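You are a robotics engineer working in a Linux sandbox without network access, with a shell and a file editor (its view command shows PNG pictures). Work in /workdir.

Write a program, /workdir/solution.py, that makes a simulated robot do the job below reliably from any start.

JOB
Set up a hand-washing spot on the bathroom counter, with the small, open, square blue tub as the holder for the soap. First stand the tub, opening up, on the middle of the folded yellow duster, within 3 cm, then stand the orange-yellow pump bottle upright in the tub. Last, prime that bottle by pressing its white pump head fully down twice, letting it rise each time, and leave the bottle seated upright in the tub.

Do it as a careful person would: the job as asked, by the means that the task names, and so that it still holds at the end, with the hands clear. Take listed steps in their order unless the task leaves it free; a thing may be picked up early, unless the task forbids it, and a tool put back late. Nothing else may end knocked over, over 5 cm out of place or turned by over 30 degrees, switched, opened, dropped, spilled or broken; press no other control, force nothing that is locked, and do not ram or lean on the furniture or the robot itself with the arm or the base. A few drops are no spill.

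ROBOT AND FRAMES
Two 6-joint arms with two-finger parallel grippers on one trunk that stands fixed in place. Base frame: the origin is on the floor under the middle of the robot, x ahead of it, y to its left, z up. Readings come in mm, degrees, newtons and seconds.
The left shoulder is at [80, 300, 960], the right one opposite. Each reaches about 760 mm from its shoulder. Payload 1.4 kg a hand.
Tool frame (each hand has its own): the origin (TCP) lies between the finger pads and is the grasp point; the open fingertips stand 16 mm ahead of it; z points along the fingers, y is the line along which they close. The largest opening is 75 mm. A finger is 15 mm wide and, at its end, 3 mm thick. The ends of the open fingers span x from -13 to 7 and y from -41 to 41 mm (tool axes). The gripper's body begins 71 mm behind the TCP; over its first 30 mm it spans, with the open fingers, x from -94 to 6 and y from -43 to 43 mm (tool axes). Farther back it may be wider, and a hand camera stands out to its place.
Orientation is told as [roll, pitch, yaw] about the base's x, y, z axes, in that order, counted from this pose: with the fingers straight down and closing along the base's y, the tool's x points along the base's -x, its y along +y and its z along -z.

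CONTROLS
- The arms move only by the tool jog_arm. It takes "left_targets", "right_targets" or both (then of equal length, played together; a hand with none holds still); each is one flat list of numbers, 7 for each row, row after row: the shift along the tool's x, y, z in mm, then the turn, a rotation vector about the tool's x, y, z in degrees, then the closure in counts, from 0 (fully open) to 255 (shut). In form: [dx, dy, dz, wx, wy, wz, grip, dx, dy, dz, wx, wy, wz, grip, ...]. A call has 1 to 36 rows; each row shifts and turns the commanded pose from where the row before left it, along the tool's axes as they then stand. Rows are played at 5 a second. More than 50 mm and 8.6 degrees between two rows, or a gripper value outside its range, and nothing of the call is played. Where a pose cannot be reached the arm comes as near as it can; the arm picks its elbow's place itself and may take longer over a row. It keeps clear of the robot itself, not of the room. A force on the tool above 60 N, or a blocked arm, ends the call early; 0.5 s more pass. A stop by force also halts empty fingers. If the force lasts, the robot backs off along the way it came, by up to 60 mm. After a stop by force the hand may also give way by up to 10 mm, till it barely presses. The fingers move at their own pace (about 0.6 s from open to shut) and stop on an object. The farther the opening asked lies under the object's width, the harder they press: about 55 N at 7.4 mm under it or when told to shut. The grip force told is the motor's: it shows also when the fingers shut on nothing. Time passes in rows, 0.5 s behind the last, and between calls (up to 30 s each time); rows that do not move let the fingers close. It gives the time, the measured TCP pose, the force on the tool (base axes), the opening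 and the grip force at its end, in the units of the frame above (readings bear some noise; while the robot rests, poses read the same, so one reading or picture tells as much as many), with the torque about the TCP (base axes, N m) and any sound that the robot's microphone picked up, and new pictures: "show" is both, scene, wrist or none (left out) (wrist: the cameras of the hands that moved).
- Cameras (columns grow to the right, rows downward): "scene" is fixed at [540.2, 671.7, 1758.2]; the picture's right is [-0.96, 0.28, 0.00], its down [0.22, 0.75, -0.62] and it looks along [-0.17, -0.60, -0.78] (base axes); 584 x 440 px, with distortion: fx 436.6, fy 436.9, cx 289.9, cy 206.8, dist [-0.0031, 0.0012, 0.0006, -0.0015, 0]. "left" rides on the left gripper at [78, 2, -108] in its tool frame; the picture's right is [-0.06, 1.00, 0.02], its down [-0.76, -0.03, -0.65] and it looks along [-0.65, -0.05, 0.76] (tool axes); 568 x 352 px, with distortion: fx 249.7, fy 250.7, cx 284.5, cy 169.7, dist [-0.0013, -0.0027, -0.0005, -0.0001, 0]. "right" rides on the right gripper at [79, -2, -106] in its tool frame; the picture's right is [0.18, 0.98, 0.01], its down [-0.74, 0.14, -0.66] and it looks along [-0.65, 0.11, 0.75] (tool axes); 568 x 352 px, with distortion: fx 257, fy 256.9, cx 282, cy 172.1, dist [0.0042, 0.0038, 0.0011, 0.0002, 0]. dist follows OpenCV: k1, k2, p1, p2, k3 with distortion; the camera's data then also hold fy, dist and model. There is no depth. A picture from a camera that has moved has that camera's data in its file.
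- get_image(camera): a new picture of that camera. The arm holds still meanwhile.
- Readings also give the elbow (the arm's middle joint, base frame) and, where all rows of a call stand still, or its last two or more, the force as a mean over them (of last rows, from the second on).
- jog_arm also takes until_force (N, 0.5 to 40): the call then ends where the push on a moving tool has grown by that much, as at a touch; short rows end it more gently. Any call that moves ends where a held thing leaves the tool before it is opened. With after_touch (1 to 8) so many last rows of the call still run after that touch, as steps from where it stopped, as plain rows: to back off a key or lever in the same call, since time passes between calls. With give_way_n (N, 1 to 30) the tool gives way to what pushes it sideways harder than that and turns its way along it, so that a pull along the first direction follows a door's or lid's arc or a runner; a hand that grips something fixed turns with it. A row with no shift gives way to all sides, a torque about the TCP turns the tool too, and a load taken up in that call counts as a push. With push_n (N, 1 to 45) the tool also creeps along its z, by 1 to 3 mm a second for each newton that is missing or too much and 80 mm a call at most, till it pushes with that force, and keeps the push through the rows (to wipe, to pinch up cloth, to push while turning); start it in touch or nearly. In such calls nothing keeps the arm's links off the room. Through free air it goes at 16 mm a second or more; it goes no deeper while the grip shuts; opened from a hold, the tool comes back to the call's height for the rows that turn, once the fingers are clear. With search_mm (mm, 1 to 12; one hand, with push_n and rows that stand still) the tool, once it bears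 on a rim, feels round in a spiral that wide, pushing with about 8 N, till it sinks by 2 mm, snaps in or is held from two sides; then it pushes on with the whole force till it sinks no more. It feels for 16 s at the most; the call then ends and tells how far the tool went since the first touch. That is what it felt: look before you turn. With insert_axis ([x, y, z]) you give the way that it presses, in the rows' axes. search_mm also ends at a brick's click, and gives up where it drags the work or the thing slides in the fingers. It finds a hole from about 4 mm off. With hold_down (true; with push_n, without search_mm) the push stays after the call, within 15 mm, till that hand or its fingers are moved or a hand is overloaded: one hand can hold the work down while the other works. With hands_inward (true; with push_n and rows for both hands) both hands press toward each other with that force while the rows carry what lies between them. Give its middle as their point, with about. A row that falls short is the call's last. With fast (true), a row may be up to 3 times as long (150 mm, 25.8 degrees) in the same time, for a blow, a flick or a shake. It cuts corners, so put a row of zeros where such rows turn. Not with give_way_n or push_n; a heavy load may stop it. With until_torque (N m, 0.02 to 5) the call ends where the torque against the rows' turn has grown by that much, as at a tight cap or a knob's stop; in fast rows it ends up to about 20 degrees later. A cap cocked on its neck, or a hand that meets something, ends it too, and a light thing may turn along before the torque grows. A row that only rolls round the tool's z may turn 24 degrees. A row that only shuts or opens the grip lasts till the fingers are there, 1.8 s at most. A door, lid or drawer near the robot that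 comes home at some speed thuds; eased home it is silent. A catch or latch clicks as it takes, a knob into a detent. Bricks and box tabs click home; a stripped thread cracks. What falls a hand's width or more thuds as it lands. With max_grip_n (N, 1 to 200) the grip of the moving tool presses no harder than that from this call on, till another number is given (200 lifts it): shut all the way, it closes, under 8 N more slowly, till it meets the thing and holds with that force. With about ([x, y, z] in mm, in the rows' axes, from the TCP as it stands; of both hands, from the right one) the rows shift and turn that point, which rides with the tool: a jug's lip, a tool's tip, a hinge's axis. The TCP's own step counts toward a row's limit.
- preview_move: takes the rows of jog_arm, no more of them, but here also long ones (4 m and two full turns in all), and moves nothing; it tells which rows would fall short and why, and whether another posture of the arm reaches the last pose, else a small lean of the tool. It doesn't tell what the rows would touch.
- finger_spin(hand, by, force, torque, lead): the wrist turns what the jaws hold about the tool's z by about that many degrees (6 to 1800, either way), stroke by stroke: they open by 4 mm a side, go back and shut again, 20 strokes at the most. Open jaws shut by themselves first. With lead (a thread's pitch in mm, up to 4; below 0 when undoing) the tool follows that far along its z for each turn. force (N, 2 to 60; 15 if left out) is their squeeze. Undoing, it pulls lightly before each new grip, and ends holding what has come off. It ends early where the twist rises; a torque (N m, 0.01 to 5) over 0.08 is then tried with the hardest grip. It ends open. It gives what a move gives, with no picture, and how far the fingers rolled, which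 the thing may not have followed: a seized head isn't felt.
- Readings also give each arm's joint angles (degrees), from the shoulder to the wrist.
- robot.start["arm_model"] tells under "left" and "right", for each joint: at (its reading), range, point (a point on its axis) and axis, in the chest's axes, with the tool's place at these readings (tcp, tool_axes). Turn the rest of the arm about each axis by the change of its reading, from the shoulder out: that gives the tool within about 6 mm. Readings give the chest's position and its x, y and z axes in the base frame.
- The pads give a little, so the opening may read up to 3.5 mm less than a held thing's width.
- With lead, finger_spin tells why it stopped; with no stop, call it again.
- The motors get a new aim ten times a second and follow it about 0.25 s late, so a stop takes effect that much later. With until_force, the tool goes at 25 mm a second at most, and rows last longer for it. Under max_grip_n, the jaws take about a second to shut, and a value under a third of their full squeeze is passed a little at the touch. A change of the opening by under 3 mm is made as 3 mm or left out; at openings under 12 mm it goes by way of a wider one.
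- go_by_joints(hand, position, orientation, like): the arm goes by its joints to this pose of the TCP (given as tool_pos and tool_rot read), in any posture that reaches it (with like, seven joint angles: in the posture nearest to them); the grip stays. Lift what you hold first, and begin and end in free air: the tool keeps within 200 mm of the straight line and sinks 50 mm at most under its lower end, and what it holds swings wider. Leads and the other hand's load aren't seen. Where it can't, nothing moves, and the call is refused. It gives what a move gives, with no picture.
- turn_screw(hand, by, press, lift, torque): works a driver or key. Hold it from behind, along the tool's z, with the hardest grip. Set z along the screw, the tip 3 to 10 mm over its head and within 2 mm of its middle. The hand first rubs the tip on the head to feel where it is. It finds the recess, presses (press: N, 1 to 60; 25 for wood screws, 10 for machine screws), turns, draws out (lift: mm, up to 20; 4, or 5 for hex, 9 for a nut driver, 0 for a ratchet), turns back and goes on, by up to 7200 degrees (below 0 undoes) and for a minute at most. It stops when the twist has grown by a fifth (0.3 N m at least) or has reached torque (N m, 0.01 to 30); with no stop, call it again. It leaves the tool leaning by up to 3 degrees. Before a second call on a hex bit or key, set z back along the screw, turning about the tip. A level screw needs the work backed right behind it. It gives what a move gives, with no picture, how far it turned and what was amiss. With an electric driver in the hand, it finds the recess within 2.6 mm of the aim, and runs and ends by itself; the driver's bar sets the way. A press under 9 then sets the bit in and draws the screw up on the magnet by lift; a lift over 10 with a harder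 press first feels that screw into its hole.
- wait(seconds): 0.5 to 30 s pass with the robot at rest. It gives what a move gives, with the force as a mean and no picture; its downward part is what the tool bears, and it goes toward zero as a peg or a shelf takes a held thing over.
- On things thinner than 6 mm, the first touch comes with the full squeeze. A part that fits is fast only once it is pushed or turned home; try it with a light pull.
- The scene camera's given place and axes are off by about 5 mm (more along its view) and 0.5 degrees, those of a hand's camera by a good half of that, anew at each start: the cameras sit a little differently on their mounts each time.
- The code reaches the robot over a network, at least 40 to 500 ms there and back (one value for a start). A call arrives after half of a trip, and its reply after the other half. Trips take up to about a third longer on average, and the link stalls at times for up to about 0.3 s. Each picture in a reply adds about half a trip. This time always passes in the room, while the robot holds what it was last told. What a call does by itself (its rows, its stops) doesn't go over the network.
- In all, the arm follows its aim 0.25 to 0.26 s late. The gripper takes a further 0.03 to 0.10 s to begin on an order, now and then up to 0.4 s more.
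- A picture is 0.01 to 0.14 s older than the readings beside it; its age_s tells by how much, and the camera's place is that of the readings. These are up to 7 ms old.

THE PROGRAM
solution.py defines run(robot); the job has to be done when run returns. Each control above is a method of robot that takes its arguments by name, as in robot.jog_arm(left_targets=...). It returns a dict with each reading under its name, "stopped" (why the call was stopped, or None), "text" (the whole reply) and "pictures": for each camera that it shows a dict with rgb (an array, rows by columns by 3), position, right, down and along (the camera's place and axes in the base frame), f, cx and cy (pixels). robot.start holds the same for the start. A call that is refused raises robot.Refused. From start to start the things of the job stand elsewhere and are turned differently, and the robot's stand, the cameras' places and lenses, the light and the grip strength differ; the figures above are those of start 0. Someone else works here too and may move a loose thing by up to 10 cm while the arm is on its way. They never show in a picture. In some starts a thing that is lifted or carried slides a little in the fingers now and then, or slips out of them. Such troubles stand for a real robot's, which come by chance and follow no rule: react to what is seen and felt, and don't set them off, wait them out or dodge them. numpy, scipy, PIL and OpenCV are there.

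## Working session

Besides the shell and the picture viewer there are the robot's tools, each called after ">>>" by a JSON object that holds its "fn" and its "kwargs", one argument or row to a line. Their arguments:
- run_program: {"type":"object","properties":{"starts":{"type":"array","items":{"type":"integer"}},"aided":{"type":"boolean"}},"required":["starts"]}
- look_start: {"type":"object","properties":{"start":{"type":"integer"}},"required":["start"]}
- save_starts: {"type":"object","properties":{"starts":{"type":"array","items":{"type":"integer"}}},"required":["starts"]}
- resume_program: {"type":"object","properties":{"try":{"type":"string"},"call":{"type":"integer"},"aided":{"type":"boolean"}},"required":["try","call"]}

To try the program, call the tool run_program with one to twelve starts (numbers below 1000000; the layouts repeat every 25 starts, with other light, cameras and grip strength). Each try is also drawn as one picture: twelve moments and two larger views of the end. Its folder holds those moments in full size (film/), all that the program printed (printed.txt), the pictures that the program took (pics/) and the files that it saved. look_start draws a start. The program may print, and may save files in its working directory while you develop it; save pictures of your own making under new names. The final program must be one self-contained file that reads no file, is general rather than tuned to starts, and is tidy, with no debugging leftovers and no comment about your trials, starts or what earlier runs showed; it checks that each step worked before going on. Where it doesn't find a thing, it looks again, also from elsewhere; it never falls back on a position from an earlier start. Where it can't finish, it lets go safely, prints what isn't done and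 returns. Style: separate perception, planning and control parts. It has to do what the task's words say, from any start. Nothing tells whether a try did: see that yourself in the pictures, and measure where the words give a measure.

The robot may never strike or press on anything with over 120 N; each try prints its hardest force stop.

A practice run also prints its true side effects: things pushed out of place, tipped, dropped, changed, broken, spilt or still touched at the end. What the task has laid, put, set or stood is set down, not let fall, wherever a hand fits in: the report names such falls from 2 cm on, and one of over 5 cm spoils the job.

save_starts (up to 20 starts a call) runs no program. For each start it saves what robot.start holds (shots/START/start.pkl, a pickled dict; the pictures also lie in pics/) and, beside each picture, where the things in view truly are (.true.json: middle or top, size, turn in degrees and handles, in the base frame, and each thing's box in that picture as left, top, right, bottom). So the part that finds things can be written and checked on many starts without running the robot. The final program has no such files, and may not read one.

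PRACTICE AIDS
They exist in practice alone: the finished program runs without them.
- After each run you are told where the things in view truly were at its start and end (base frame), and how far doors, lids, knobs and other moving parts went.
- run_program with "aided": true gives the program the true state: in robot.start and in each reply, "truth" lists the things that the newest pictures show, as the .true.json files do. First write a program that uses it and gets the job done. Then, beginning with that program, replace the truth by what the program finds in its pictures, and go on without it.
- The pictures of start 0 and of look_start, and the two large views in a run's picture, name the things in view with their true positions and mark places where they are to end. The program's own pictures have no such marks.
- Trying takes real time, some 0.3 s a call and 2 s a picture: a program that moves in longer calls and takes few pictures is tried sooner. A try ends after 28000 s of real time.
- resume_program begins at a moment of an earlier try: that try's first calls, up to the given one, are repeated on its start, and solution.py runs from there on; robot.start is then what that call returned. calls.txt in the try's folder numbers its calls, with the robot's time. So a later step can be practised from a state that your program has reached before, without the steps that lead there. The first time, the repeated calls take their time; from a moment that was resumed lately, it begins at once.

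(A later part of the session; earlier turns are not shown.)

```bash
cd /workdir/dev && cat p0_head.py p1_perception.py
```

```text
"""Set up a hand-washing spot: tub on the duster, pump bottle in the tub, pump primed twice.

Lengths are in mm, angles in degrees and forces in N, all in the robot's base frame.
"""
import contextlib
import itertools

import cv2
import numpy as np
from scipy.spatial import cKDTree
from scipy.spatial.transform import Rotation

SIDES = ("left", "right")
UP = np.array([0.0, 0.0, 1.0])
FINGERS_DOWN = np.diag([-1.0, 1.0, -1.0])


class Trouble(Exception):
    """A step did not work."""


def other(side):
    return "right" if side == "left" else "left"


# ======================================================================================
# Geometry
# ======================================================================================

def turn(vector):
    """Rotation matrix of a rotation vector."""
    return cv2.Rodrigues(np.radians(np.asarray(vector, float)))[0]


def turn_vector(matrix):
    return Rotation.from_matrix(matrix).as_rotvec(degrees=True)


def heading(angle):
    """Level unit vector at this angle from the x axis."""
    return np.array([np.cos(np.radians(angle)), np.sin(np.radians(angle)), 0.0])


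def bearing(vector):
    return float(np.degrees(np.arctan2(vector[1], vector[0])))


def level(vector):
    return np.array([vector[0], vector[1], 0.0])


def length(vector):
    return float(np.linalg.norm(vector))


def wrap(angle, period=360.0):
    return (angle + period / 2) % period - period / 2


def ramp(value, low, high):
    return np.clip((value - low) / (high - low), 0, 1)


class Pose:
    """A place and an orientation; `a @ b` chains poses, `pose(points)` maps points."""

    def __init__(self, pos=(0, 0, 0), rot=np.eye(3)):
        self.pos, self.rot = np.array(pos, float), np.array(rot, float)

    def __matmul__(self, other):
        return Pose(self(other.pos), self.rot @ other.rot)

    def __call__(self, points):
        return np.asarray(points, float) @ self.rot.T + self.pos

    def inverse(self):
        return Pose(-self.rot.T @ self.pos, self.rot.T)

    def shifted(self, shift):
        return Pose(self.pos + shift, self.rot)

    def stepped(self, step):
        """Shifted by step[:3] and turned about its own place by step[3:6], in base axes."""
        return Pose(self.pos + step[:3], turn(step[3:6]) @ self.rot)

    def step_to(self, other):
        return np.r_[other.pos - self.pos, turn_vector(other.rot @ self.rot.T)]

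    def lean(self):
        """Angle between the pose's z axis and the vertical."""
        return float(np.degrees(np.arccos(np.clip(self.rot[2, 2], -1, 1))))

    def leaning(self):
        """The least rotation that takes the vertical to the pose's z axis."""
        return turn(self.lean() * heading(bearing(self.rot[:, 2]) + 90))


def attitude(azimuth, tilt):
    """Tool orientation with the fingers raised from straight down by tilt, toward azimuth."""
    return turn([0, 0, azimuth]) @ turn([0, -tilt, 0]) @ FINGERS_DOWN


def tool_reading(reply, side):
    angles = Rotation.from_euler("xyz", reply[side + "_tool_rot"], degrees=True)
    return Pose(reply[side + "_tool_pos"], angles.as_matrix() @ FINGERS_DOWN)


def carry_over(origin, point):
    """Matrix that tells how a small step of a body about origin moves its pose at point."""
    matrix = np.eye(6)
    matrix[:3, 3:] = np.radians(np.cross(np.eye(3), point - origin).T)
    return matrix


# ======================================================================================
# Perception
# ======================================================================================

# Nominal shapes; the actual size and proportions are estimated from the pictures.
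TUB_HALF, TUB_HEIGHT, TUB_WALL, TUB_FLOOR = 47.3, 55.0, 3.0, 4.0
DUSTER_HALF, DUSTER_HEIGHT, DUSTER_GIVE = 97.5, 19.0, 3.0
BOTTLE_RADIUS, BOTTLE_SHOULDER, COLLAR_RADIUS, COLLAR_TOP = 27.6, 121.3, 12.2, 136.0
PUMP_TOP, PUMP_STROKE, NOZZLE_REACH = 170.0, 12.0, 35.0
BOTTLE_PROFILE = ((0, 0.9), (4, 0.97), (10, 1), (100, 1), (108, 0.93), (113, 0.82),
                  (117, 0.67), (BOTTLE_SHOULDER, 0.43))


def slab_points(half, height, chamfer):
    ticks = np.linspace(chamfer - half, half - chamfer, 9)
    return np.array([point for tick in ticks for side in (-half, half) for z in (0, height)
                     for point in ((tick, side, z), (side, tick, z))])


def lathe_points(radius, profile):
    return np.array([radius * share * heading(angle) + z * UP
                     for z, share in profile for angle in range(0, 360, 12)])


def sample(image, pixels):
    pixels = pixels.astype(np.float32)
    return cv2.remap(image, pixels[..., 0], pixels[..., 1], cv2.INTER_LINEAR,
                     borderMode=cv2.BORDER_REPLICATE)


def inner_depth(mask):
    """Each pixel's distance from the edge of the mask."""
    return cv2.distanceTransform(np.pad(np.uint8(mask), 1), cv2.DIST_L2, 5)[1:-1, 1:-1].copy()


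class View:
    """One picture: its lens, and for each thing a map of how well the pixels match its colour."""

    def __init__(self, picture):
        axes = np.array([picture["right"], picture["down"], picture["along"]]).T
        self.told = Pose(picture["position"], Rotation.from_matrix(axes).as_matrix())
        self.pose = self.told
        self.focal = np.array([picture["f"], picture.get("fy", picture["f"])])
        self.centre = np.array([picture["cx"], picture["cy"]])
        self.distortion = picture.get("dist", np.zeros(5))
        self.rgb = np.asarray(picture["rgb"], np.float32)
        self.size = np.array(self.rgb.shape[1::-1])

        logs = np.log(cv2.GaussianBlur(self.rgb, (0, 0), 0.7) + 8)
        red, blue, light = logs[..., 0] - logs[..., 1], logs[..., 2] - logs[..., 1], logs[..., 1]
        plain = (np.abs(red - 0.13) < 0.2) & (np.abs(blue + 0.13) < 0.2)
        plain |= not plain.any()
        plain &= light >= np.percentile(light[plain], 60)
        red, blue, light = (c - np.median(c[plain]) for c in (red, blue, light))
        hue = np.degrees(np.arctan2(red, -blue))
        self.hue, self.tint, self.light = hue, np.hypot(red, blue), light
        self.colour = {
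            "tub": ramp(blue - red, 0.2, 0.5) * ramp(-red, 0.06, 0.16) * ramp(blue + red, -0.25, -0.12),
            "bottle": ramp(red - blue, 0.2, 0.55) * ramp(hue, 8, 15),
            "duster": ramp(-blue, 0.15, 0.5) * ramp(hue, 22, 15),
        }
        grey = ramp(np.hypot(red + 0.07, blue - 0.1), 0.3, 0.2) * ramp(self.colour["tub"], 0.7, 0.4)
        self.robot = grey * ramp(-light, 0.55, 0.8)
        self.white = grey * ramp(blue - red + 0.2 * np.maximum(light, 0), 0.03, 0.09)

    def project(self, points):
        local = self.pose.inverse()(points)
        x, y = (local[:, :2] / np.maximum(local[:, 2:], 1.0)).T
        k1, k2, p1, p2, k3 = self.distortion
        r2 = np.minimum(x * x + y * y, 3.0)
        gain = 1 + r2 * (k1 + r2 * (k2 + r2 * k3)) + np.clip(2 * (p1 * y + p2 * x), -0.05, 0.05)
        return np.c_[x * gain + p2 * r2, y * gain + p1 * r2] * self.focal + self.centre

    def inside(self, pixels, border=4):
        return np.all((pixels > border) & (pixels < self.size - 1 - border), axis=-1)

    def silhouette(self, points):
        """Those points, in order, that form the outline of their convex hull."""
        local = self.pose.inverse()(points)
        ahead = local[:, 2] > 20
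        if ahead.sum() < 4:
            return points[:0]
        flat = (local[ahead, :2] / local[ahead, 2:]).astype(np.float32)
        return points[ahead][cv2.convexHull(flat, returnPoints=False).ravel()]

    def cover(self, points, grow=0):
        """Mask of the pixels that a convex body covers."""
        mask = np.zeros(self.rgb.shape[:2], np.float32)
        corners = self.silhouette(points)
        if len(corners):
            polygon = np.int32(np.clip(self.project(corners), -1e4, 1e4).round())
            cv2.fillPoly(mask, [polygon], 1)
            cv2.polylines(mask, [polygon], True, 1, 2 * grow + 1)
        return mask

    def covers(self, points, pixels, margin):
        """Which of these pixels lie inside a convex body's outline by more than the margin."""
        polygon = np.float32(self.project(self.silhouette(points)))
        return np.array([len(polygon) > 2 and cv2.pointPolygonTest(polygon, pixel, True) > margin
                         for pixel in pixels.tolist()], bool)

    def see_through_tub(self, duster):
        """Before the duster the translucent tub turns dull, so there it reaches as far as the yellow."""
        blue, yellow = self.colour["tub"], np.maximum(self.colour["duster"], self.colour["bottle"])
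        backdrop = inner_depth(self.cover(duster.body())) > 4
        backdrop &= inner_depth(blue < 0.5) < inner_depth(self.robot < 0.4)
        self.colour["tub"] = np.maximum(blue, backdrop * (1 - yellow))

    def detail(self):
        """The contrast of thin streaks and specks near each pixel; the edges of shadows don't count."""
        window = np.ones((7, 7), np.uint8)
        closed, opened = (cv2.morphologyEx(self.light, kind, window) for kind in (cv2.MORPH_CLOSE, cv2.MORPH_OPEN))
        return cv2.dilate(closed - opened, window)

    def prominence(self, thing):
        """How large and how whole the thing shows where it is expected."""
        whole = self.inside(self.project(thing.body())).mean()
        return thing.found * whole ** 3 * (self.cover(thing.body()) * self.colour[thing.name]).sum()

    def outline(self, points, count=100):
        """Evenly spread points of a convex body's outline, with their pixels and outward normals."""
        corners = self.silhouette(points)
        if len(corners) < 3:
            return points[:0], np.zeros((0, 2)), np.zeros((0, 2))
        loop = np.r_[corners, corners[:1]]
        local = self.pose.inverse()(loop)
        way = np.r_[0, np.cumsum(np.linalg.norm(np.diff(local[:, :2] / local[:, 2:], axis=0), axis=1))]
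        weighted = np.c_[loop, np.ones(len(loop))] / local[:, 2:]

        def at(places):
            mixed = np.stack([np.interp(places, way, column) for column in weighted.T], axis=1)
            return mixed[:, :3] / mixed[:, 3:]

        spacing = min(way[-1] / count, 0.024)
        places = np.arange(spacing / 2, way[-1] - 1e-4, spacing)
        spots = at(places)
        pixels = self.project(spots)
        tangent = self.project(at(places + 1e-4)) - pixels
        normals = tangent[:, ::-1] * [1, -1] / (np.linalg.norm(tangent, axis=1, keepdims=True) + 1e-12)
        keep = self.inside(pixels)
        return spots[keep], pixels[keep], normals[keep]

    def find_edges(self, name, pixels, normals, reach):
        """Along each normal, the place where the thing's colour ends, and whether there is one."""
        offsets = np.arange(-reach - 4, reach + 5)
        profile = sample(self.colour[name], pixels[:, None] + normals[:, None] * offsets[:, None])
        drop = cv2.filter2D(profile, -1, np.array([[1, 1, 1, 1, 0, -1, -1, -1, -1]]) / 4)[:, 4:-4]
        offsets = offsets[4:-4]
        best = np.argmax(drop - 0.1 * np.abs(offsets) / reach, axis=1)
        edges = pixels + normals * offsets[best][:, None]

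        colours = sample(self.rgb, edges[:, None] + normals[:, None] * np.arange(-3, 3.1, 0.5)[:, None])
        outer = colours[:, -2:].mean(1)
        contrast = colours[:, :2].mean(1) - outer
        share = np.einsum("ijk,ik->ij", colours - outer[:, None], contrast)
        share = np.clip(share / (contrast ** 2 + 1).sum(1, keepdims=True), 0, 1)
        edges = edges + normals * 6.5 * (share.mean(1, keepdims=True) - 0.45)
        return edges, (drop[np.arange(len(best)), best] > 0.3) & self.inside(edges)

    def patches(self, name):
        """Middles and radii of the largest discs that fit into a thing's colour."""
        mask = cv2.morphologyEx(np.uint8(self.colour[name] > 0.5), cv2.MORPH_CLOSE, np.ones((5, 5), np.uint8))
        depth = inner_depth(mask)
        for _ in range(14):
            _, radius, _, middle = cv2.minMaxLoc(depth)
            if radius < 3:
                return
            yield np.array(middle), radius
            cv2.circle(depth, middle, int(1.3 * radius), 0, -1)

    def fingertip(self, guess, span=24):
        """Pixel of the dark fingertip that points up the picture near guess, or None."""
        corner = np.int32(guess.round()) - span
        if not self.inside(guess, span + 1):
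            return None
        patch = self.rgb[corner[1]:corner[1] + 2 * span, corner[0]:corner[0] + 2 * span].mean(2)
        patch = cv2.resize(patch, None, fx=4, fy=4, interpolation=cv2.INTER_CUBIC)
        mask = np.uint8(patch < np.mean(np.percentile(patch, (8, 55))))
        mask = cv2.morphologyEx(mask, cv2.MORPH_OPEN, cv2.getStructuringElement(cv2.MORPH_ELLIPSE, (17, 17)))
        count, labels, stats, _ = cv2.connectedComponentsWithStats(mask)
        if count < 2:
            return None
        rows, columns = np.nonzero(labels == 1 + np.argmax(stats[1:, cv2.CC_STAT_AREA]))
        tip = corner + (np.array([columns[rows < rows.min() + 8].mean(), rows.min()]) - 1.5) / 4
        return tip if length(tip - guess) < 0.8 * span else None


def mount_error(view, mount, opening):
    """How far a hand camera sits from its told mount, judged by the fingertips, or None."""
    view.pose = mount
    tips = np.array([[6.5, sign * (opening / 2 + 1.5), 16.0] for sign in (-1, 1)])
    expected = view.project(tips)
    found = [view.fingertip(pixel) for pixel in expected]
    if any(tip is None for tip in found):
        return None
    slope = np.array([(view.project(tips - axis) - expected).ravel() for axis in np.eye(3)]).T
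    miss = (np.array(found) - expected).ravel()
    shift = np.linalg.solve(slope.T @ slope + 0.05 * np.eye(3), slope.T @ miss)
    return shift if length(slope @ shift - miss) < 2 and length(shift) < 14 else None


class Thing:
    """A convex body. Its pose is that of the middle of its foot; stretch is in percent
    (overall size, and the two ways in which its plan can be oblong)."""

    def __init__(self, name, points, stretch_spread, yaw_spread):
        self.name, self.points = name, points
        self.stretch_spread, self.yaw_spread = np.array(stretch_spread), yaw_spread
        self.pose, self.stretch = Pose(), np.zeros(3)
        self.found = False
        self.seen_by = set()
        self.holder = self.in_hand = None

    def oblong(self, step, points):
        """How the oblong plan displaces these points of the nominal shape."""
        along, across = (self.stretch[1:] + step[7:]) / 100
        return points @ np.array([[along, across, 0], [across, -along, 0], [0, 0, 0]])

    def body(self, step=np.zeros(9), points=None):
        """Points of the nominal shape in the base frame, after a step of pose and stretch."""
        points = self.points if points is None else np.asarray(points, float)
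        size = 1 + (self.stretch[0] + step[6]) / 100
        return self.pose.stepped(step)(size * (points + self.oblong(step, points)))

    def nominal(self, step, spots):
        """The inverse of body."""
< truncated lines 341-472 >
...il(), pixels[:, :1])[:, 0] > 0.3
        height = np.maximum(np.cumprod(solid, axis=1).sum(1), littered) * self.CELL
        ahead = view.pose.inverse()(points[::len(heights)])[:, 2] > 20
        seen = ahead & view.inside(pixels[:, 0]) & (sample(known, pixels[:, :1])[:, 0] < 0.3)
        self.height = np.minimum(self.height, np.where(seen, height, np.inf).reshape(self.height.shape))
        self.tree = None

    def vote(self, view, counter, known):
        """Favour the lines in the counter's plane behind which the picture grows lighter."""
        y = np.arange(-400, 401, 20.0)
        x = self.lines[:, :1] + self.lines[:, 1:] * y
        points = np.stack(np.broadcast_arrays(x, y, counter), axis=-1).reshape(-1, 3)
        before, behind = (view.project(points + [shift, 0, 0]).reshape(*x.shape, 2) for shift in (-7, 7))
        seen = view.inside(before) & (np.maximum(sample(known, before), sample(known, behind)) < 0.3)
        rise = np.clip(sample(view.light, behind) - sample(view.light, before), -0.12, 0.12)
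        self.votes += np.maximum((rise * seen).sum(1), 0) / (seen.sum(1) + 8)

    def depth(self, point):
        """How far a point lies behind the front edge."""
        middle, slope = self.lines[self.votes.argmax()]
        return point[0] - middle - slope * point[1]

    def distance(self, points, counter):
        if self.tree is None:
            height = np.float32(np.where(np.isfinite(self.height), self.height, 0))
            height = cv2.morphologyEx(height, cv2.MORPH_OPEN, cv2.getStructuringElement(cv2.MORPH_CROSS, (3, 3)))
            layers = [self.ground[height > z] + z * UP for z in np.arange(4, 130, self.CELL)]
            self.tree = cKDTree(np.concatenate(layers + [-1e4 * UP[None]]))
        return self.tree.query(points - counter * UP, distance_upper_bound=120)[0] - self.CELL / 2


class World:
    """A Kalman filter over the counter's height, the things, and the errors of the scene
    camera's and the hands' told poses. Estimating them together keeps each hand accurate
    relative to what its own camera sees."""

    HAND_DRIFT = np.array([3.5, 3.5, 3.5, 0.7, 0.7, 0.7])

    def __init__(self, start):
        self.tub = Thing("tub", slab_points(TUB_HALF, TUB_HEIGHT, 1.5), (1.5, 5, 0.05), 30)
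        self.bottle = Bottle("bottle", lathe_points(BOTTLE_RADIUS, BOTTLE_PROFILE), (1.5, 6, 6), 0.1)
        self.duster = Thing("duster", slab_points(DUSTER_HALF, DUSTER_HEIGHT, 4), (2, 1.5, 0.5), 30)
        self.things = (self.duster, self.tub, self.bottle)
        spreads = {"counter": [40], "scene": [5, 5, 10, 0.5, 0.5, 0.5]}
        spreads.update({side: [6, 6, 6, 3, 3, 3] for side in SIDES})
        spreads.update({thing.name: [0] * 6 + list(thing.stretch_spread) for thing in self.things})
        ends = np.cumsum([len(spread) for spread in spreads.values()])
        self.index = {name: np.arange(end - len(spreads[name]), end) for name, end in zip(spreads, ends)}
        self.covariance = np.diag(np.concatenate(list(spreads.values())) ** 2.0)

        self.told = {side: tool_reading(start, side) for side in SIDES}
        self.error = {name: Pose() for name in ("scene",) + SIDES}
        self.mount = {"scene": Pose()}
        self.mount_errors = {side: [] for side in SIDES}
        self.opening = {side: start[side + "_width"] for side in SIDES}
        self.elbow = {side: start[side + "_elbow"] for side in SIDES}
        for side in SIDES:
            self.true_up_mount(side, View(start["pictures"][side]))
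        self.views = {}
        self.worktop = Worktop()
        self.counter = start["chest position"][2] - 80.0
        for thing in self.things:
            self.forget(thing)

    def tool(self, side):
        """Where the hand truly is."""
        return self.told[side] @ self.error[side]

    def mask_arms(self, view):
        """In the scene view, the robot is the forearms and whatever is dark about the hands."""
        box = np.array(list(itertools.product((-1, 1), repeat=3)))
        hands = [self.tool(side)(box * [115, 70, 160] - [0, 0, 135]) for side in SIDES]
        forearms = [np.r_[self.elbow[side] + 26 * box, self.tool(side)([-44, 0, -240]) + 26 * box]
                    for side in SIDES]
        view.robot = np.maximum.reduce([view.robot * view.cover(hand) for hand in hands]
                                       + [view.cover(forearm) for forearm in forearms])

    def true_up_mount(self, side, view):
        mount, errors = self.told[side].inverse() @ view.told, self.mount_errors[side]
        if len(errors) < 5 and self.opening[side] > 70:
            error = mount_error(view, mount, self.opening[side])
            errors += [] if error is None else [error]
        self.mount[side] = mount.shifted(np.median(errors, axis=0)) if errors else mount

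    def tie(self, thing, rows, spread):
        """Make the uncertainty of a thing's pose that of rows @ state, plus its own spread."""
        index = self.index[thing.name][:6]
        change = np.eye(len(self.covariance))
        change[index] = rows
        self.covariance = change @ self.covariance @ change.T
        self.covariance[index, index] += np.square(spread)

    def rest(self, thing, height, spread):
        """The thing stands upright, this high above the counter and within spread of its place."""
        thing.holder = None
        thing.pose = Pose(level(thing.pose.pos) + (self.counter + height) * UP,
                          turn([0, 0, bearing(thing.pose.rot[:, 0])]))
        rows = np.zeros((6, len(self.covariance)))
        rows[[0, 1, 5], self.index[thing.name][[0, 1, 5]]] = 1
        rows[2, self.index["counter"]] = 1
        sink, lean = (2.5, 1.5) if height else (0.5, 0.2)
        self.tie(thing, rows, [spread, spread, sink, lean, lean, 0.1 * thing.yaw_spread])

    def forget(self, thing):
        """The thing may stand anywhere on the counter."""
        thing.found, thing.pose = False, Pose([500, 0, self.counter])
        self.rest(thing, 0, 300)
        self.loosen(thing.name, self.upset(thing))

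    def hold(self, thing, side):
        """The thing rides with this hand. The oval bottle swivels as the jaws first close on it."""
        if thing is self.bottle and not thing.holder:
            self.loosen(thing.name, [0] * 7 + list(thing.stretch_spread[1:]))
        thing.holder, thing.in_hand = side, self.tool(side).inverse() @ thing.pose

    def upset(self, thing):
        """Spread by which a thing may have been moved, or have slid in the hand, unnoticed."""
        if thing.holder:
            return [10, 10, 10, 10, 10, 0.1 * thing.yaw_spread]
        return [60, 60, 0, 0, 0, thing.yaw_spread, 0, *thing.stretch_spread[1:]]

    def doubt(self, name, spread):
        """The covariance that this spread in the first entries of a part of the state adds."""
        variances = np.zeros(len(self.covariance))
        variances[self.index[name][:len(spread)]] = np.square(spread)
        return np.diag(variances)

    def loosen(self, name, spread):
        self.covariance = self.covariance + self.doubt(name, spread)

    def unsettle(self, thing):
        """The thing may stand a little askew, on something low."""
        self.loosen(thing.name, [5, 5, 4, 5, 5, 0.1 * thing.yaw_spread])

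    def strain(self, side):
        """A changing push bends the arm and sinks what it pushes on into the duster."""
        self.loosen(side, 1.5 * self.HAND_DRIFT)

    def frame_rows(self, name, point):
        """How the state's errors move something at point that rides on a hand or the scene camera."""
        rows = np.zeros((6, len(self.covariance)))
        rows[:, self.index[name]] = (carry_over(self.tool(name).pos, point)
                                     @ np.kron(np.eye(2), self.told[name].rot))
        return rows

    def follow(self, reply):
        """Take in the hands' readings; their errors drift as the posture changes."""
        for side in SIDES:
            told = tool_reading(reply, side)
            step = self.told[side].step_to(told)
            way = (length(step[:3]) + 3 * length(step[3:])) / 100
            self.loosen(side, np.sqrt(way) * self.HAND_DRIFT)
            self.told[side] = told
            self.opening[side], self.elbow[side] = reply[side + "_width"], reply[side + "_elbow"]
        for thing in self.things:
            if thing.holder:
                thing.pose = self.tool(thing.holder) @ thing.in_hand
                self.tie(thing, self.frame_rows(thing.holder, thing.pose.pos),
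                         [2, 2, 2, 1.5, 1.5, 0.05 * thing.yaw_spread])

    def observe(self, pictures, wanted=None):
        """Take in pictures of one moment, the scene camera's first, for one thing or all."""
        for thing in self.things:
            thing.seen_by = set()
            self.loosen(thing.name, [0.7, 0.7, 0, 0, 0, 0.01 * thing.yaw_spread])
        for name in ("scene",) + SIDES:
            if name not in pictures:
                continue
            view = self.views[name] = View(pictures[name])
            if name == "scene":
                self.told[name] = view.told
            else:
                self.true_up_mount(name, view)
            view.pose = self.tool(name) @ self.mount[name]
            if name == "scene":
                self.mask_arms(view)
            for thing in [wanted] if wanted else sorted(self.things, key=view.prominence, reverse=True):
                if self.locate(thing, name, view):
                    thing.found = True
                    thing.seen_by.add(name)
                    view.pose = self.tool(name) @ self.mount[name]
        for thing in self.things:
            if thing.holder:
                self.hold(thing, thing.holder)

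    def map_clutter(self):
        """Draw the map of the worktop afresh from each camera's newest picture."""
        self.worktop = Worktop()
        for view in self.views.values():
            self.worktop.add(view, self.counter, [thing for thing in self.things if thing.found])

    def hidden(self, thing, view):
        """Where the thing's outline may be covered by the robot or another thing."""
        mask = view.robot
        away = heading(bearing(thing.pose.pos - view.pose.pos))
        farthest = 0 if thing is self.bottle else ((thing.body() - thing.pose.pos) @ away).max()
        for rival in (self.tub, self.bottle):
            if rival is not thing and rival.found:
                nearer = rival.body()[(rival.body() - thing.pose.pos) @ away < farthest]
                mask = np.maximum(mask, view.cover(nearer, 2) * (view.colour[thing.name] < 0.5))
        return mask

    def seeds(self, thing, view, spread):
        """Steps that would put the thing on a patch of its colour, somewhere within reach."""
        middle = thing.points.mean(0, keepdims=True)
        for pixel, radius in view.patches(thing.name):
            step = np.zeros(9)
            for _ in range(4):
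                spot = thing.body(step, middle)
                slopes = thing.pixel_slopes(view, step, spot)[:, 0].T
                gain = spread @ slopes.T @ np.linalg.inv(slopes @ spread @ slopes.T + 25 * np.eye(2))
                step = gain @ (pixel - view.project(spot)[0] + slopes @ step)
            x, y, _ = thing.pose.pos + step[:3]
            if step @ np.linalg.solve(spread, step) > 25 or not (250 < x < 760 and abs(y) < 560):
                continue
            if length(step[:2]) > max(100, 2.3 * np.sqrt(spread[0, 0])):
                continue
            if 0.4 < radius / (inner_depth(view.cover(thing.body(step))).max() + 0.1) < 1.7:
                for yaw in (0, 30, -30) if thing.yaw_spread > 1 and not thing.holder else (0,):
                    yield step + yaw * np.eye(9)[5]

    def locate(self, thing, camera, view):
        """Find the thing in the view and correct the state by it; tells whether it was seen.
        A surprise is put down to the thing, or, if another camera has just seen it, to this camera,
        unless that has just been checked against another thing."""
        rows = np.zeros((9, len(self.covariance)))
        rows[:, self.index[thing.name]] = np.eye(9)
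        rows[:6] -= self.frame_rows(camera, thing.pose.pos)
        model_error = np.diag(np.square([0.6, 0.6, 0.6, 0.6, 0.6, 0.6, 1.5, 1.2, 1.2]))
        tight = rows @ self.covariance @ rows.T + model_error
        confirmed = thing.seen_by and camera != thing.holder
        settled = confirmed and any(camera in rival.seen_by for rival in self.things if not rival.holder)
        surprise = (camera, 3 * self.HAND_DRIFT) if confirmed else (thing.name, self.upset(thing))
        loose = tight + rows @ self.doubt(*surprise) @ rows.T
        hidden = self.hidden(thing, view)
        if thing is self.tub and camera == "scene" and self.duster.seen_by:
            view.see_through_tub(self.duster)

        def fit(spread, step, reaches):
            return Sighting(view, thing, hidden, np.linalg.inv(spread), step, reaches)

        def evidence(spread):
            return best.pull @ np.linalg.solve(best.information + np.linalg.inv(spread), best.pull)

        wide = (12, 12, 8, 5, 3, 3) if camera == "scene" else (30, 20, 12, 8, 5, 3, 3)
        expected = [fit(tight, np.zeros(9), reaches) for reaches in (wide, wide[-3:]) if thing.found]
        fits = [(1.15 * found.merit(), found) for found in expected]
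        if not settled and not any(found.merit() and found.share > 0.75 for found in expected):
            for step in self.seeds(thing, view, loose):
                found = fit(loose, step, wide)
                if thing.found and length(found.step[:3]) < 25:
                    fits.append((found.merit(), found))
                elif found.matches >= Sighting.ENOUGH_TO_SURPRISE:
                    likeness = thing.likeness(view, found.step)
                    fits.append((likeness * (likeness > 0.4) * found.merit(), found))
        merit, best = max(fits, key=lambda option: option[0], default=(0, None))
        if not merit:
            return False
        spread = tight
        if evidence(loose) - evidence(tight) > 16:
            if settled or best.matches < Sighting.ENOUGH_TO_SURPRISE:
                return False
            self.loosen(*surprise)
            spread = loose
        remaining = np.linalg.inv(best.information + np.linalg.inv(spread))
        gain = np.linalg.solve(spread, rows @ self.covariance).T
        self.covariance = self.covariance - gain @ (spread - remaining) @ gain.T
        self.correct(gain @ remaining @ best.pull)
        return True

    def correct(self, change):
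        self.covariance = (self.covariance + self.covariance.T) / 2
        self.counter += change[self.index["counter"]].item()
        for name, error in self.error.items():
            self.error[name] = error.stepped(change[self.index[name]])
        for thing in self.things:
            step = change[self.index[thing.name]]
            thing.pose, thing.stretch = thing.pose.stepped(step), thing.stretch + step[6:]
```

```bash
cd /workdir/dev && sed -n 225,362p p1_perception.py
```

```text
    def nominal(self, step, spots):
        """The inverse of body."""
        points = local = self.pose.stepped(step).inverse()(spots) / (1 + (self.stretch[0] + step[6]) / 100)
        for _ in range(5):
            points = local - self.oblong(step, points)
        return points

    def outline(self, view, step):
        """Spots on the body at which its colour ends, with their pixels and outward normals."""
        return view.outline(self.body(step))

    def plain(self, step, spots):
        """Which of these spots on the body are sure to show the thing's colour."""
        return np.ones(len(spots), bool)

    def likeness(self, view, step):
        """From 0 to 1: how well the picture agrees in more than outline and colour."""
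        return 1.0

    def recognised(self, view):
        """Whether a close view bears out that this is the thing, and not a look-alike."""
        return True

    def pixel_slopes(self, view, step, spots):
        """How the pixels of these spots on the body move with each entry of the step."""
        local = self.nominal(step, spots)
        moved = np.concatenate([self.body(step + 0.01 * axis, local) for axis in np.eye(10, 9)])
        pixels = view.project(moved).reshape(10, -1, 2)
        return (pixels[:9] - pixels[9]) / 0.01


class Bottle(Thing):
    """The oval body has a white label low down, and grows round toward the white collar and pump."""

    COLLAR = lathe_points(COLLAR_RADIUS, ((BOTTLE_SHOULDER, 1), (COLLAR_TOP, 1)))

    def outline(self, view, step):
        """Seen from above, the collar cuts a notch into the body's outline."""
        body, collar = self.body(step), self.body(step, self.COLLAR)
        outer = view.outline(body)
        if self.nominal(step, view.pose.pos)[2] < COLLAR_TOP:
            return outer
        spots, pixels, normals = view.outline(collar, 20)
        keep = np.r_[~view.covers(collar, outer[1], -2), view.covers(body, pixels, 4)]
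        return [np.concatenate(parts)[keep] for parts in zip(outer, (spots, pixels, -normals))]

    def oblong(self, step, points):
        return super().oblong(step, points) * ramp(points[..., 2:], 123, 105)

    def plain(self, step, spots):
        height = self.nominal(step, spots)[:, 2]
        return (height > 36) & (height < 114)

    def likeness(self, view, step):
        def along_axis(image, heights, unseen_value):
            pixels = view.project(self.body(step, np.outer(heights, UP)))[None]
            unseen = (sample(view.robot, pixels) > 0.4) | ~view.inside(pixels)
            return np.where(unseen, unseen_value, sample(image, pixels)).mean()

        top = along_axis(view.white, (128, 131, 135, 161, 165, 168), 0.5)
        orange = along_axis(ramp(view.hue, 6, 20), range(60, 105, 3), 0.8)
        foot = along_axis(np.maximum.reduce([view.white, view.colour["bottle"], view.colour["tub"]]),
                          range(0, 40, 4), 0.8)
        return float((0.3 + 0.7 * top) * orange * (0.3 + 0.7 * foot))

    def recognised(self, view):
        """A cup has the same sides and nearly the same colour, but lacks the domed shoulder."""
        spots, pixels, normals = self.outline(view, np.zeros(9))
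        edges, good = view.find_edges(self.name, pixels, normals, 8)
        shoulder = self.nominal(np.zeros(9), spots)[:, 2] > 102
        return (shoulder & good & (np.linalg.norm(edges - pixels, axis=1) < 3)).sum() > 0.5 * shoulder.sum()


class Sighting:
    """The fit of a thing's outline to one picture, begun at a step from its expected state."""

    ENOUGH, ENOUGH_TO_SURPRISE = 22, 40  # matching points of the outline

    def __init__(self, view, thing, hidden, prior, step, reaches):
        self.step, self.share, self.matches = step, 0.0, 0
        for reach in reaches:
            spots, pixels, normals = thing.outline(view, self.step)
            if len(spots) < 15:
                return
            edges, good = view.find_edges(thing.name, pixels, normals, reach)
            beside = normals[:, None] * np.array([-1, 2, 4])[:, None]
            plain = thing.plain(self.step, spots)
            good &= (sample(hidden, edges[:, None] + beside).max(1) < 0.4) & (plain | (reach <= 5))
            if good.sum() < 12:
                return
            miss = ((edges - pixels) * normals).sum(1)[good]
            slopes = np.einsum("kij,ij->ik", thing.pixel_slopes(view, self.step, spots[good]), normals[good])
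            blur = max(0.8, reach / 4)
            weights = 0.25 / blur ** 2 / (1 + (miss / blur) ** 2)
            self.information = slopes.T * weights @ slopes
            self.pull = self.information @ self.step + slopes.T * weights @ miss
            self.step = np.linalg.solve(self.information + prior, self.pull)
        in_sight = good | (plain & (sample(hidden, pixels[:, None] + beside).max(1) < 0.4))
        self.matches = int((np.abs(miss) < 1.5).sum())
        area = view.cover(thing.body(self.step)) * (hidden < 0.4)
        filled = (area * (view.colour[thing.name] > 0.3)).sum() / (area.sum() + 1)
        self.share = min(self.matches / in_sight.sum(), 1.6 * filled)

    def merit(self):
        """How good the fit is; 0 if it doesn't convince."""
        return np.sqrt(self.matches) * self.share * (self.matches >= self.ENOUGH and self.share >= 0.5)


class Worktop:
    """The counter's front edge, and a height map of whatever else stands on the counter."""

    CELL = 8.0

    def __init__(self):
        x, y = np.meshgrid(np.arange(420, 820, self.CELL), np.arange(-560, 560, self.CELL))
        self.ground = np.stack([x, y, 0 * x], axis=-1)
        self.height = np.full(x.shape, np.inf)
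        self.lines = np.array(list(itertools.product(range(290, 520, 2), np.arange(-0.2, 0.201, 0.01))))
        self.votes = np.zeros(len(self.lines))
        self.tree = None

    def add(self, view, counter, things):
        known = np.maximum.reduce([view.robot] + [view.cover(thing.body(), 3) for thing in things])
        self.carve(view, counter, known)
        self.vote(view, counter, known)

    def carve(self, view, counter, known):
        """Cut the map down to what is coloured unlike the counter, or is low and shows fine detail."""
        occupied = np.maximum(ramp(view.tint, 0.1, 0.18), known)
        heights = np.arange(4, 130, self.CELL)
        points = (self.ground.reshape(-1, 1, 3) + np.outer(counter + heights, UP)).reshape(-1, 3)
        pixels = view.project(points).reshape(-1, len(heights), 2)
        solid = (sample(occupied, pixels) > 0.5) | ~view.inside(pixels)
        littered = sample(view.detail(), pixels[:, :1])[:, 0] > 0.3
        height = np.maximum(np.cumprod(solid, axis=1).sum(1), littered) * self.CELL
        ahead = view.pose.inverse()(points[::len(heights)])[:, 2] > 20
        seen = ahead & view.inside(pixels[:, 0]) & (sample(known, pixels[:, :1])[:, 0] < 0.3)
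        self.height = np.minimum(self.height, np.where(seen, height, np.inf).reshape(self.height.shape))
```

```bash
cd /workdir/dev && cat p2_planning.py
```

```text
# ======================================================================================
# Planning
# ======================================================================================

WIDE_OPEN, WALL_OPENING = 75.0, 34.0
WALL_GRIP_HEIGHT, BOTTLE_GRIP_HEIGHT = 37.0, 86.0
WEIGHTS = {"tub": 0.5, "bottle": 3.0}
# The heel of each hand: the straight front edge of a finger's base plate, between the open
# fingers. It is close to the soft wrist, which suits it for pressing the pump, and the pump's
# nozzle has room beside it whichever way it points.
HEEL = {"left": np.array([4.0, 4.0, -61.5]), "right": np.array([4.0, -4.0, -61.5])}
PRESS_FORCES = range(8, 49, 4)
ARM_REACH = 720.0


def cheapest_first(options):
    """Those options, each led by its price, that are possible at all, in the order of their prices."""
    return sorted((option for option in options if option[0] < np.inf), key=lambda option: option[0])


class Kinematics:
    """One arm's joint model, as told at the start."""

    JOINTS = [0, 1, 3, 4, 5, 6]
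    LEAST_ELBOW_BEND = 33.0
    MOST_WIND_UP = 32.3  # an arm whose tool is turned farther from its command counts as blocked
    STIFFNESS = np.array([80, 80, 80, 10, 10, 10]) * 1000 * np.radians(1) ** 2  # N mm per square degree

    def __init__(self, start, side):
        model = start["arm_model"][side]
        chest = Pose(start["chest position"], np.array(start["chest axes"]).T)
        self.home = np.array(model["at"])[self.JOINTS]
        self.low, self.high = (np.array(model["range"])[self.JOINTS] + [4, -4]).T
        self.low[2] = self.LEAST_ELBOW_BEND
        self.points = chest(np.array(model["point"])[self.JOINTS])
        axes = np.array(model["axis"])[self.JOINTS] @ chest.rot.T
        self.axes = axes / np.linalg.norm(axes, axis=1, keepdims=True)
        self.tool = chest @ Pose(model["tcp"], Rotation.from_matrix(np.array(model["tool_axes"]).T).as_matrix())

    def forward(self, joints):
        """The tool's pose, and how it steps per degree of each joint."""
        link, points, axes = Pose(), [], []
        for point, axis, angle in zip(self.points, self.axes, joints - self.home):
            points.append(link(point))
            axes.append(link.rot @ axis)
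            rotation = turn(axis * angle)
            link = link @ Pose(point - rotation @ point, rotation)
        tool = link @ self.tool
        return tool, np.c_[np.radians(np.cross(axes, tool.pos - np.array(points))), axes].T

    def inverse(self, target, guess=None):
        """Joint angles that reach the target, or None."""
        joints = self.home if guess is None else guess
        scale = np.array([1, 1, 1, 4, 4, 4.0])
        for _ in range(16):
            tool, jacobian = self.forward(joints)
            miss, jacobian = scale * tool.step_to(target), scale[:, None] * jacobian
            if length(miss) < 0.5:
                return joints
            change = np.linalg.solve(jacobian.T @ jacobian + 0.02 * np.eye(6), jacobian.T @ miss)
            joints = np.clip(joints + change * min(1, 25 / np.abs(change).max()), self.low, self.high)
        return None

    def wound_up(self, joints, force, point):
        """The joint command with which the arm, held at these angles, pushes with force at a tool point."""
        tool, jacobian = self.forward(joints)
        return joints + force @ (carry_over(tool.pos, tool(point)) @ jacobian)[:3] / self.STIFFNESS

    def pressing(self, pose, force, point):
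        """The command with which the tool at pose presses down at one of its points, with the force
        or as hard as it can. It rolls forward over that point as far as it must to spare the wrist."""
        options, axis = [(0, 0, pose)], heading(self.azimuth(pose.pos) + 90)
        for roll in range(-10, 15):
            rotation = turn(roll * axis) @ pose.rot
            joints = self.inverse(Pose(pose(point) - rotation @ point, rotation))
            if joints is not None:
                per_newton = self.wound_up(joints, -UP, point) - joints
                most = min(force, self.MOST_WIND_UP / abs(per_newton[1:4].sum()))
                options.append((most, -abs(roll), self.forward(joints + most * per_newton)[0]))
        return max(options, key=lambda option: option[:2])[2]

    def azimuth(self, point):
        return bearing(point - self.points[0])


def hand_spheres(opening):
    """The hand as spheres (x, y, z, radius) in the tool frame: fingers, body, wrist and camera."""
    finger = [(3, 1, 13, 3), (-4, 1, 12, 3), (2, 2, 2, 4), (-7, 2, 0, 4), (1, 4, -12, 5), (-11, 4, -16, 5),
              (0, 7, -28, 7), (-20, 6, -34, 6), (-2, 10, -46, 9), (-30, 8, -50, 8),
              (-3, 11, -64, 10), (-30, 11, -66, 10), (-55, 10, -66, 10), (-80, 10, -70, 10)]
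    spheres = [(x, sign * (opening / 2 + y), z, r) for x, y, z, r in finger for sign in (-1, 1)]
    spheres += [(x, y, -86, 15) for x in (-9, -32, -56, -79) for y in (-32, 0, 32)]
    spheres += [(-44, 0, z, 36) for z in (-120, -150, -180)] + [(-60, 0, -215, 50)]
    spheres += [(x, 0, -130, 8) for x in (10, 35, 60)] + [(90, 0, -119, 19)]
    return np.array(spheres, float)


def box_distance(points, half, height):
    beyond = np.abs(points - height / 2 * UP) - [half, half, height / 2]
    return np.linalg.norm(np.maximum(beyond, 0), axis=1) + np.minimum(beyond.max(1), 0)


def cylinder_distance(points, radius, bottom, top):
    beyond = np.c_[np.hypot(points[:, 0], points[:, 1]) - radius,
                   np.maximum(bottom - points[:, 2], points[:, 2] - top)]
    return np.linalg.norm(np.maximum(beyond, 0), axis=1) + np.minimum(beyond.max(1), 0)


def thing_distance(thing, points):
    """Distance of points from a thing; the pump's nozzle counts as pointing every way."""
    local = thing.nominal(np.zeros(9), points)
    if thing.name == "duster":
        return box_distance(local, DUSTER_HALF, DUSTER_HEIGHT)
    if thing.name == "tub":
        hollow = box_distance(local - TUB_FLOOR * UP, TUB_HALF - TUB_WALL, 500)
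        return np.maximum(box_distance(local, TUB_HALF, TUB_HEIGHT), -hollow)
    return np.minimum.reduce([cylinder_distance(local, BOTTLE_RADIUS, 0, BOTTLE_SHOULDER - 4),
                              cylinder_distance(local, COLLAR_RADIUS, 0, PUMP_TOP),
                              cylinder_distance(local, NOZZLE_REACH, PUMP_TOP - 12, PUMP_TOP)])


def between(start, end, shift=20.0, angle=6.0):
    """Evenly spaced poses on the straight way from start (left out) to end."""
    step = start.step_to(end)
    count = max(1, int(np.ceil(max(length(step[:3]) / shift, length(step[3:]) / angle))))
    return [start.stepped(step * (i + 1) / count) for i in range(count)]


class Grasp:
    """A way to take a thing: the tub by the middle of a wall, the bottle round its body.
    The hand's poses follow the thing's newest estimate."""

    def __init__(self, thing, side, azimuth, tilt, wall=0):
        self.thing, self.side, self.azimuth, self.tilt, self.wall = thing, side, azimuth, tilt, wall
        self.opening = WALL_OPENING if wall else WIDE_OPEN

    def pose(self):
        thing, azimuth, spot = self.thing, self.azimuth, BOTTLE_GRIP_HEIGHT * UP
        if self.wall:
            yaw = bearing(thing.pose.rot[:, 0])
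            azimuth += wrap(yaw - azimuth, 90)
            spot = (TUB_HALF - TUB_WALL / 2) * heading(azimuth - yaw + 90 * self.wall) + WALL_GRIP_HEIGHT * UP
        return Pose(thing.body(points=spot), thing.pose.leaning() @ attitude(azimuth, self.tilt))

    def approach(self, pose):
        """A look-out pose, a pose just clear of the thing, and pose itself."""
        offsets = ((-70, 0, 75), (-12, 0, 48)) if self.wall else ((-115, 0, 25), (-62, 0, 8))
        return [pose @ Pose(offset @ attitude(0, self.tilt)) for offset in offsets] + [pose]


class Planner:
    """Chooses grasps, places and routes that the arms reach and that keep clear of things."""

    def __init__(self, start, world):
        self.world = world
        self.arms = {side: Kinematics(start, side) for side in SIDES}

    def joints(self, side, pose, guess=None):
        return self.arms[side].inverse(pose @ self.world.error[side].inverse(), guess)

    def reaches(self, side, poses):
        joints = None
        for pose in poses:
            joints = self.joints(side, pose, joints)
            if joints is None:
                return False
        return True

    def reach(self, side, point):
        """How far out from the shoulder a point lies."""
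        return length(level(point - self.arms[side].points[0]))

    def nearest_side(self, point):
        return min(SIDES, key=lambda side: self.reach(side, point))

    def drawn_in(self, point, reach, most):
        """The point, moved by no more than most toward the nearest shoulder if it lies beyond reach."""
        way = level(point - self.arms[self.nearest_side(point)].points[0])
        return point - np.clip(length(way) - reach, 0, most) * way / length(way)

    def distance(self, points, ignore=()):
        """Distance of points from the things and the clutter."""
        world = self.world
        gaps = [thing_distance(thing, points) for thing in world.things if thing.found and thing not in ignore]
        return np.minimum.reduce(gaps + [world.worktop.distance(points, world.counter)])

    def clearance(self, side, poses, opening, ignore=()):
        """Least gap that the hand and its load keep at each of these poses."""
        world, spheres = self.world, hand_spheres(opening)
        for thing in world.things:
            if thing.holder == side:
                outer = thing.points[:: max(1, len(thing.points) // 70)]
                load = thing.in_hand(np.r_[outer, outer * [1, 1, 0.5]])
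                spheres, ignore = np.r_[spheres, np.c_[load, np.full(len(load), 3)]], (*ignore, thing)
        points = np.concatenate([pose(spheres[:, :3]) for pose in poses])
        other_hand = world.tool(other(side))([-30, 0, -90])
        shoulder = self.arms[side].points[1]
        gaps = np.minimum.reduce([self.distance(points, ignore), points[:, 2] - world.counter + 6,
                                  np.linalg.norm(points - other_hand, axis=1) - 125,
                                  (points - shoulder)[:, [0, 2]].max(1) - 60])
        return (gaps.reshape(len(poses), -1) - spheres[:, 3]).min(1)

    def park_pose(self, side):
        """Drawn back to the side, out of the scene camera's way, looking over the counter."""
        sign = 1 if side == "left" else -1
        shoulder = self.arms[side].points[1]
        return Pose(shoulder + [165, sign * 100, 75], attitude(-sign * 22, 35))

    def search_poses(self, side):
        """Other places before the counter from which a hand's camera overlooks it."""
        sign = 1 if side == "left" else -1
        shoulder = self.arms[side].points[1]
        return [Pose(shoulder + [ahead, sign * out, up], attitude(sign * azimuth, tilt))
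                for ahead, out, up, azimuth, tilt in ((210, 0, 130, 15, 25), (220, -140, 110, -45, 30))]

    def route(self, side, goal, opening, anyway=False):
        """Via poses, ending with goal, of a short and low way that keeps clear of everything;
        with anyway, as clear as can be."""
        start = self.world.tool(side)
        loaded = any(thing.holder == side for thing in self.world.things)
        middle = start.stepped(start.step_to(goal) / 2)
        options = [(0, [goal])]
        for back, up in itertools.product((0, 30, 60, 90, 120, 160, 200), (0, 30, 70, 120, 180)):
            shift, price = np.array([-back, 0, up]), back + (2 if loaded else 0.8) * up
            first, second, third = (pose.shifted(shift) for pose in (start, middle, goal))
            options += [(price + 1, [second, goal]), (1.3 * price + 2, [first, goal]),
                        (1.3 * price + 2, [third, goal]), (1.5 * price + 3, [first, third, goal])]
        at_ends = self.clearance(side, [start, goal], opening)
        best, least = None, np.inf
        for price, vias in cheapest_first(options):
            if price >= least:
                break
            poses = [pose for a, b in zip([start] + vias, vias) for pose in between(a, b)]
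            places = np.array([pose.pos for pose in poses])
            wanted = np.minimum.reduce([gap - 2 + 0.2 * np.linalg.norm(places - end.pos, axis=1)
                                        for gap, end in zip(at_ends, (start, goal))])
            gaps = self.clearance(side, poses, opening)
            price += 40 * max(0, (np.minimum(wanted, 24) - gaps).max())
            clear = anyway or (gaps > np.minimum(wanted - 6, 3)).all()
            if price < least and clear and self.reaches(side, poses[2:] or [goal]):
                best, least = vias, price
        if best is None:
            raise Trouble(f"no clear way for the {side} hand")
        return best

    def grasps(self, thing, side):
        """Feasible grasps of the thing where it stands, as (price, grasp), cheapest first."""
        radial = self.arms[side].azimuth(thing.pose.pos)
        if thing is self.world.tub:
            along = wrap(bearing(thing.pose.rot[:, 0]) - radial, 90)
            swings = [swing for swing in (along - 90, along, along + 90) if abs(swing) < 65]
            options = [Grasp(thing, side, radial + swing, tilt, wall)
                       for swing in swings for tilt in (25, 35, 43, 50) for wall in (-1, 1)]
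        else:
            options = [Grasp(thing, side, radial + swing, 69) for swing in range(-60, 61, 10)]
        priced = []
        for grasp in options:
            poses = grasp.approach(grasp.pose())
            gap = self.clearance(side, poses, grasp.opening, ignore=(thing,)).min()
            if gap > 2 and self.reaches(side, poses + [poses[-1].shifted(self.reserve(thing, radial))]):
                price = 0.3 * abs(grasp.azimuth - radial) + 0.5 * grasp.tilt + 4 * max(0, 25 - gap)
                priced.append((price, grasp))
        return cheapest_first(priced)

    def reserve(self, thing, azimuth):
        """A shift up and outward that the arm must still manage at a grasp or a release."""
        return 12 * heading(azimuth) + (40 if thing is self.world.tub else 80) * UP

    def release_pose(self, in_hand, spot, azimuth):
        """Tool pose, facing azimuth, that stands a thing held like this upright on the spot."""
        hand = in_hand.inverse()
        return Pose(spot, turn([0, 0, azimuth + 90 - bearing(hand.rot[:, 1])])) @ hand

    def release(self, grasp, spot):
        """The cheapest azimuth at which the hand can leave the thing on the spot, as (price, azimuth)."""
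        thing, side = grasp.thing, grasp.side
        in_hand = thing.in_hand if thing.holder else grasp.pose().inverse() @ thing.pose
        radial = self.arms[side].azimuth(spot)
        options = []
        for swing in range(-50, 51, 10):
            poses = grasp.approach(self.release_pose(in_hand, spot, radial + swing))
            gap = self.clearance(side, poses, grasp.opening, ignore=(thing,)).min()
            if gap > 2:
                options.append((0.3 * abs(swing) + 4 * max(0, 20 - gap), radial + swing, poses))
        for price, azimuth, poses in cheapest_first(options):
            if self.reaches(side, [poses[-1].shifted(self.reserve(thing, radial))] + poses):
                return price, azimuth
        return np.inf, None

    def direct_transfer(self, thing, spot, grasps):
        best = (np.inf, None, None)
        for price, grasp in grasps:
            if price < best[0]:
                more, azimuth = self.release(grasp, spot)
                best = min(best, (price + more, grasp, azimuth), key=lambda option: option[0])
        return best

    def transfer(self, thing, spot):
        """The next leg of bringing the thing to the spot, as (grasp, relay, azimuth). The relay is
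        None for the spot itself, else a free place from which the other hand can take over."""
        grasps = {side: self.grasps(thing, side) for side in SIDES}
        least, grasp, azimuth = self.direct_transfer(thing, spot, grasps["left"] + grasps["right"])
        best = (grasp, None, azimuth)
        taker = self.nearest_side(spot)
        workable = 0
        for price, place in self.relay_places(thing, taker):
            if price + 40 >= least or workable == 6:
                break
            first, grasp, azimuth = self.direct_transfer(thing, place, grasps[other(taker)])
            if grasp is None:
                continue
            stood, in_hand = thing.pose, grasp.pose().inverse() @ thing.pose
            thing.pose = self.release_pose(in_hand, place, azimuth) @ in_hand
            second = self.direct_transfer(thing, spot, self.grasps(thing, taker))[0]
            thing.pose = stood
            workable += second < np.inf
            if price + first + second < least:
                least, best = price + first + second, (grasp, place, azimuth)
        if best[0] is None:
            raise Trouble(f"no hand can bring the {thing.name} there")
        return best

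    def crampedness(self, thing, place, ignore=()):
        """The price of standing the thing at a place near other things or the counter's edge."""
        rim = np.hypot(thing.points[:, 0], thing.points[:, 1]).max()
        gap = self.distance(place + np.outer((5, 30, 55), UP), (thing, *ignore)).min() - rim
        depth = self.world.worktop.depth(place)
        return 2 * max(0, 35 - gap) + max(0, 105 - depth) if gap > 0 and depth > 70 else np.inf

    def counter_places(self, thing, origin, per_mm):
        """Places on the counter for the thing, as (price, place), dearer with the distance from origin."""
        places = np.array(list(itertools.product(range(400, 660, 25), range(-420, 421, 30), [self.world.counter])))
        return [(self.crampedness(thing, place) + per_mm * length(level(place - origin)), place) for place in places]

    def relay_places(self, thing, taker):
        """Free places within both arms' reach, as (price, place), cheapest first; for the tub these
        include the duster."""
        duster, origin = self.world.duster, thing.pose.pos
        places = self.counter_places(thing, origin, 0.1)
        if thing is self.world.tub:
            places += [(25 + self.crampedness(thing, place, (duster,)), place)
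                       for place in duster.pose(list(itertools.product((-45, 0, 45), (-45, 0, 45), [DUSTER_HEIGHT])))]
        farthest = min(670, self.reach(taker, origin) - 15)
        return cheapest_first((30 + price + 0.5 * max(0, self.reach(taker, place) - 580), place)
                              for price, place in places
                              if self.reach(taker, place) < farthest and self.reach(other(taker), place) < ARM_REACH)

    def refuge(self, grasp, origin):
        """A free place near origin, and an azimuth, to put the grasped thing aside."""
        for _, place in cheapest_first(self.counter_places(grasp.thing, origin, 0.4)):
            azimuth = self.release(grasp, place)[1] if self.reach(grasp.side, place) < ARM_REACH else None
            if azimuth is not None:
                return place, azimuth
        raise Trouble(f"there is no room to set the {grasp.thing.name} down")

    def press_pose(self, side, tilt):
        """Tool pose with the heel of the hand on the middle of the pump head."""
        head = self.world.bottle.body(points=PUMP_TOP * UP)
        rotation = attitude(self.arms[side].azimuth(head), tilt)
        return Pose(head - rotation @ HEEL[side], rotation)

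    def press_approach(self, side, tilt):
        """A look-out pose, a pose that scoops the fingertips over the nozzle, and one over the head."""
        pose, scoop = self.press_pose(side, tilt), self.press_pose(side, 72)
        back = -heading(self.arms[side].azimuth(pose.pos))
        return [pose.shifted(105 * back + 45 * UP), scoop.shifted(55 * back + 48 * UP),
                pose.shifted((5 + 13 / np.tan(np.radians(tilt))) * UP)]

    def presser(self):
        """The side and the least tilt with which a hand reaches the pump; steep hands press hardest."""
        first = self.nearest_side(self.world.bottle.pose.pos)
        for tilt, side in itertools.product(range(30, 66, 3), (first, other(first))):
            if self.reaches(side, self.press_approach(side, tilt) + [self.press_pose(side, tilt)]):
                return side, tilt
        raise Trouble("no hand reaches the pump")
```

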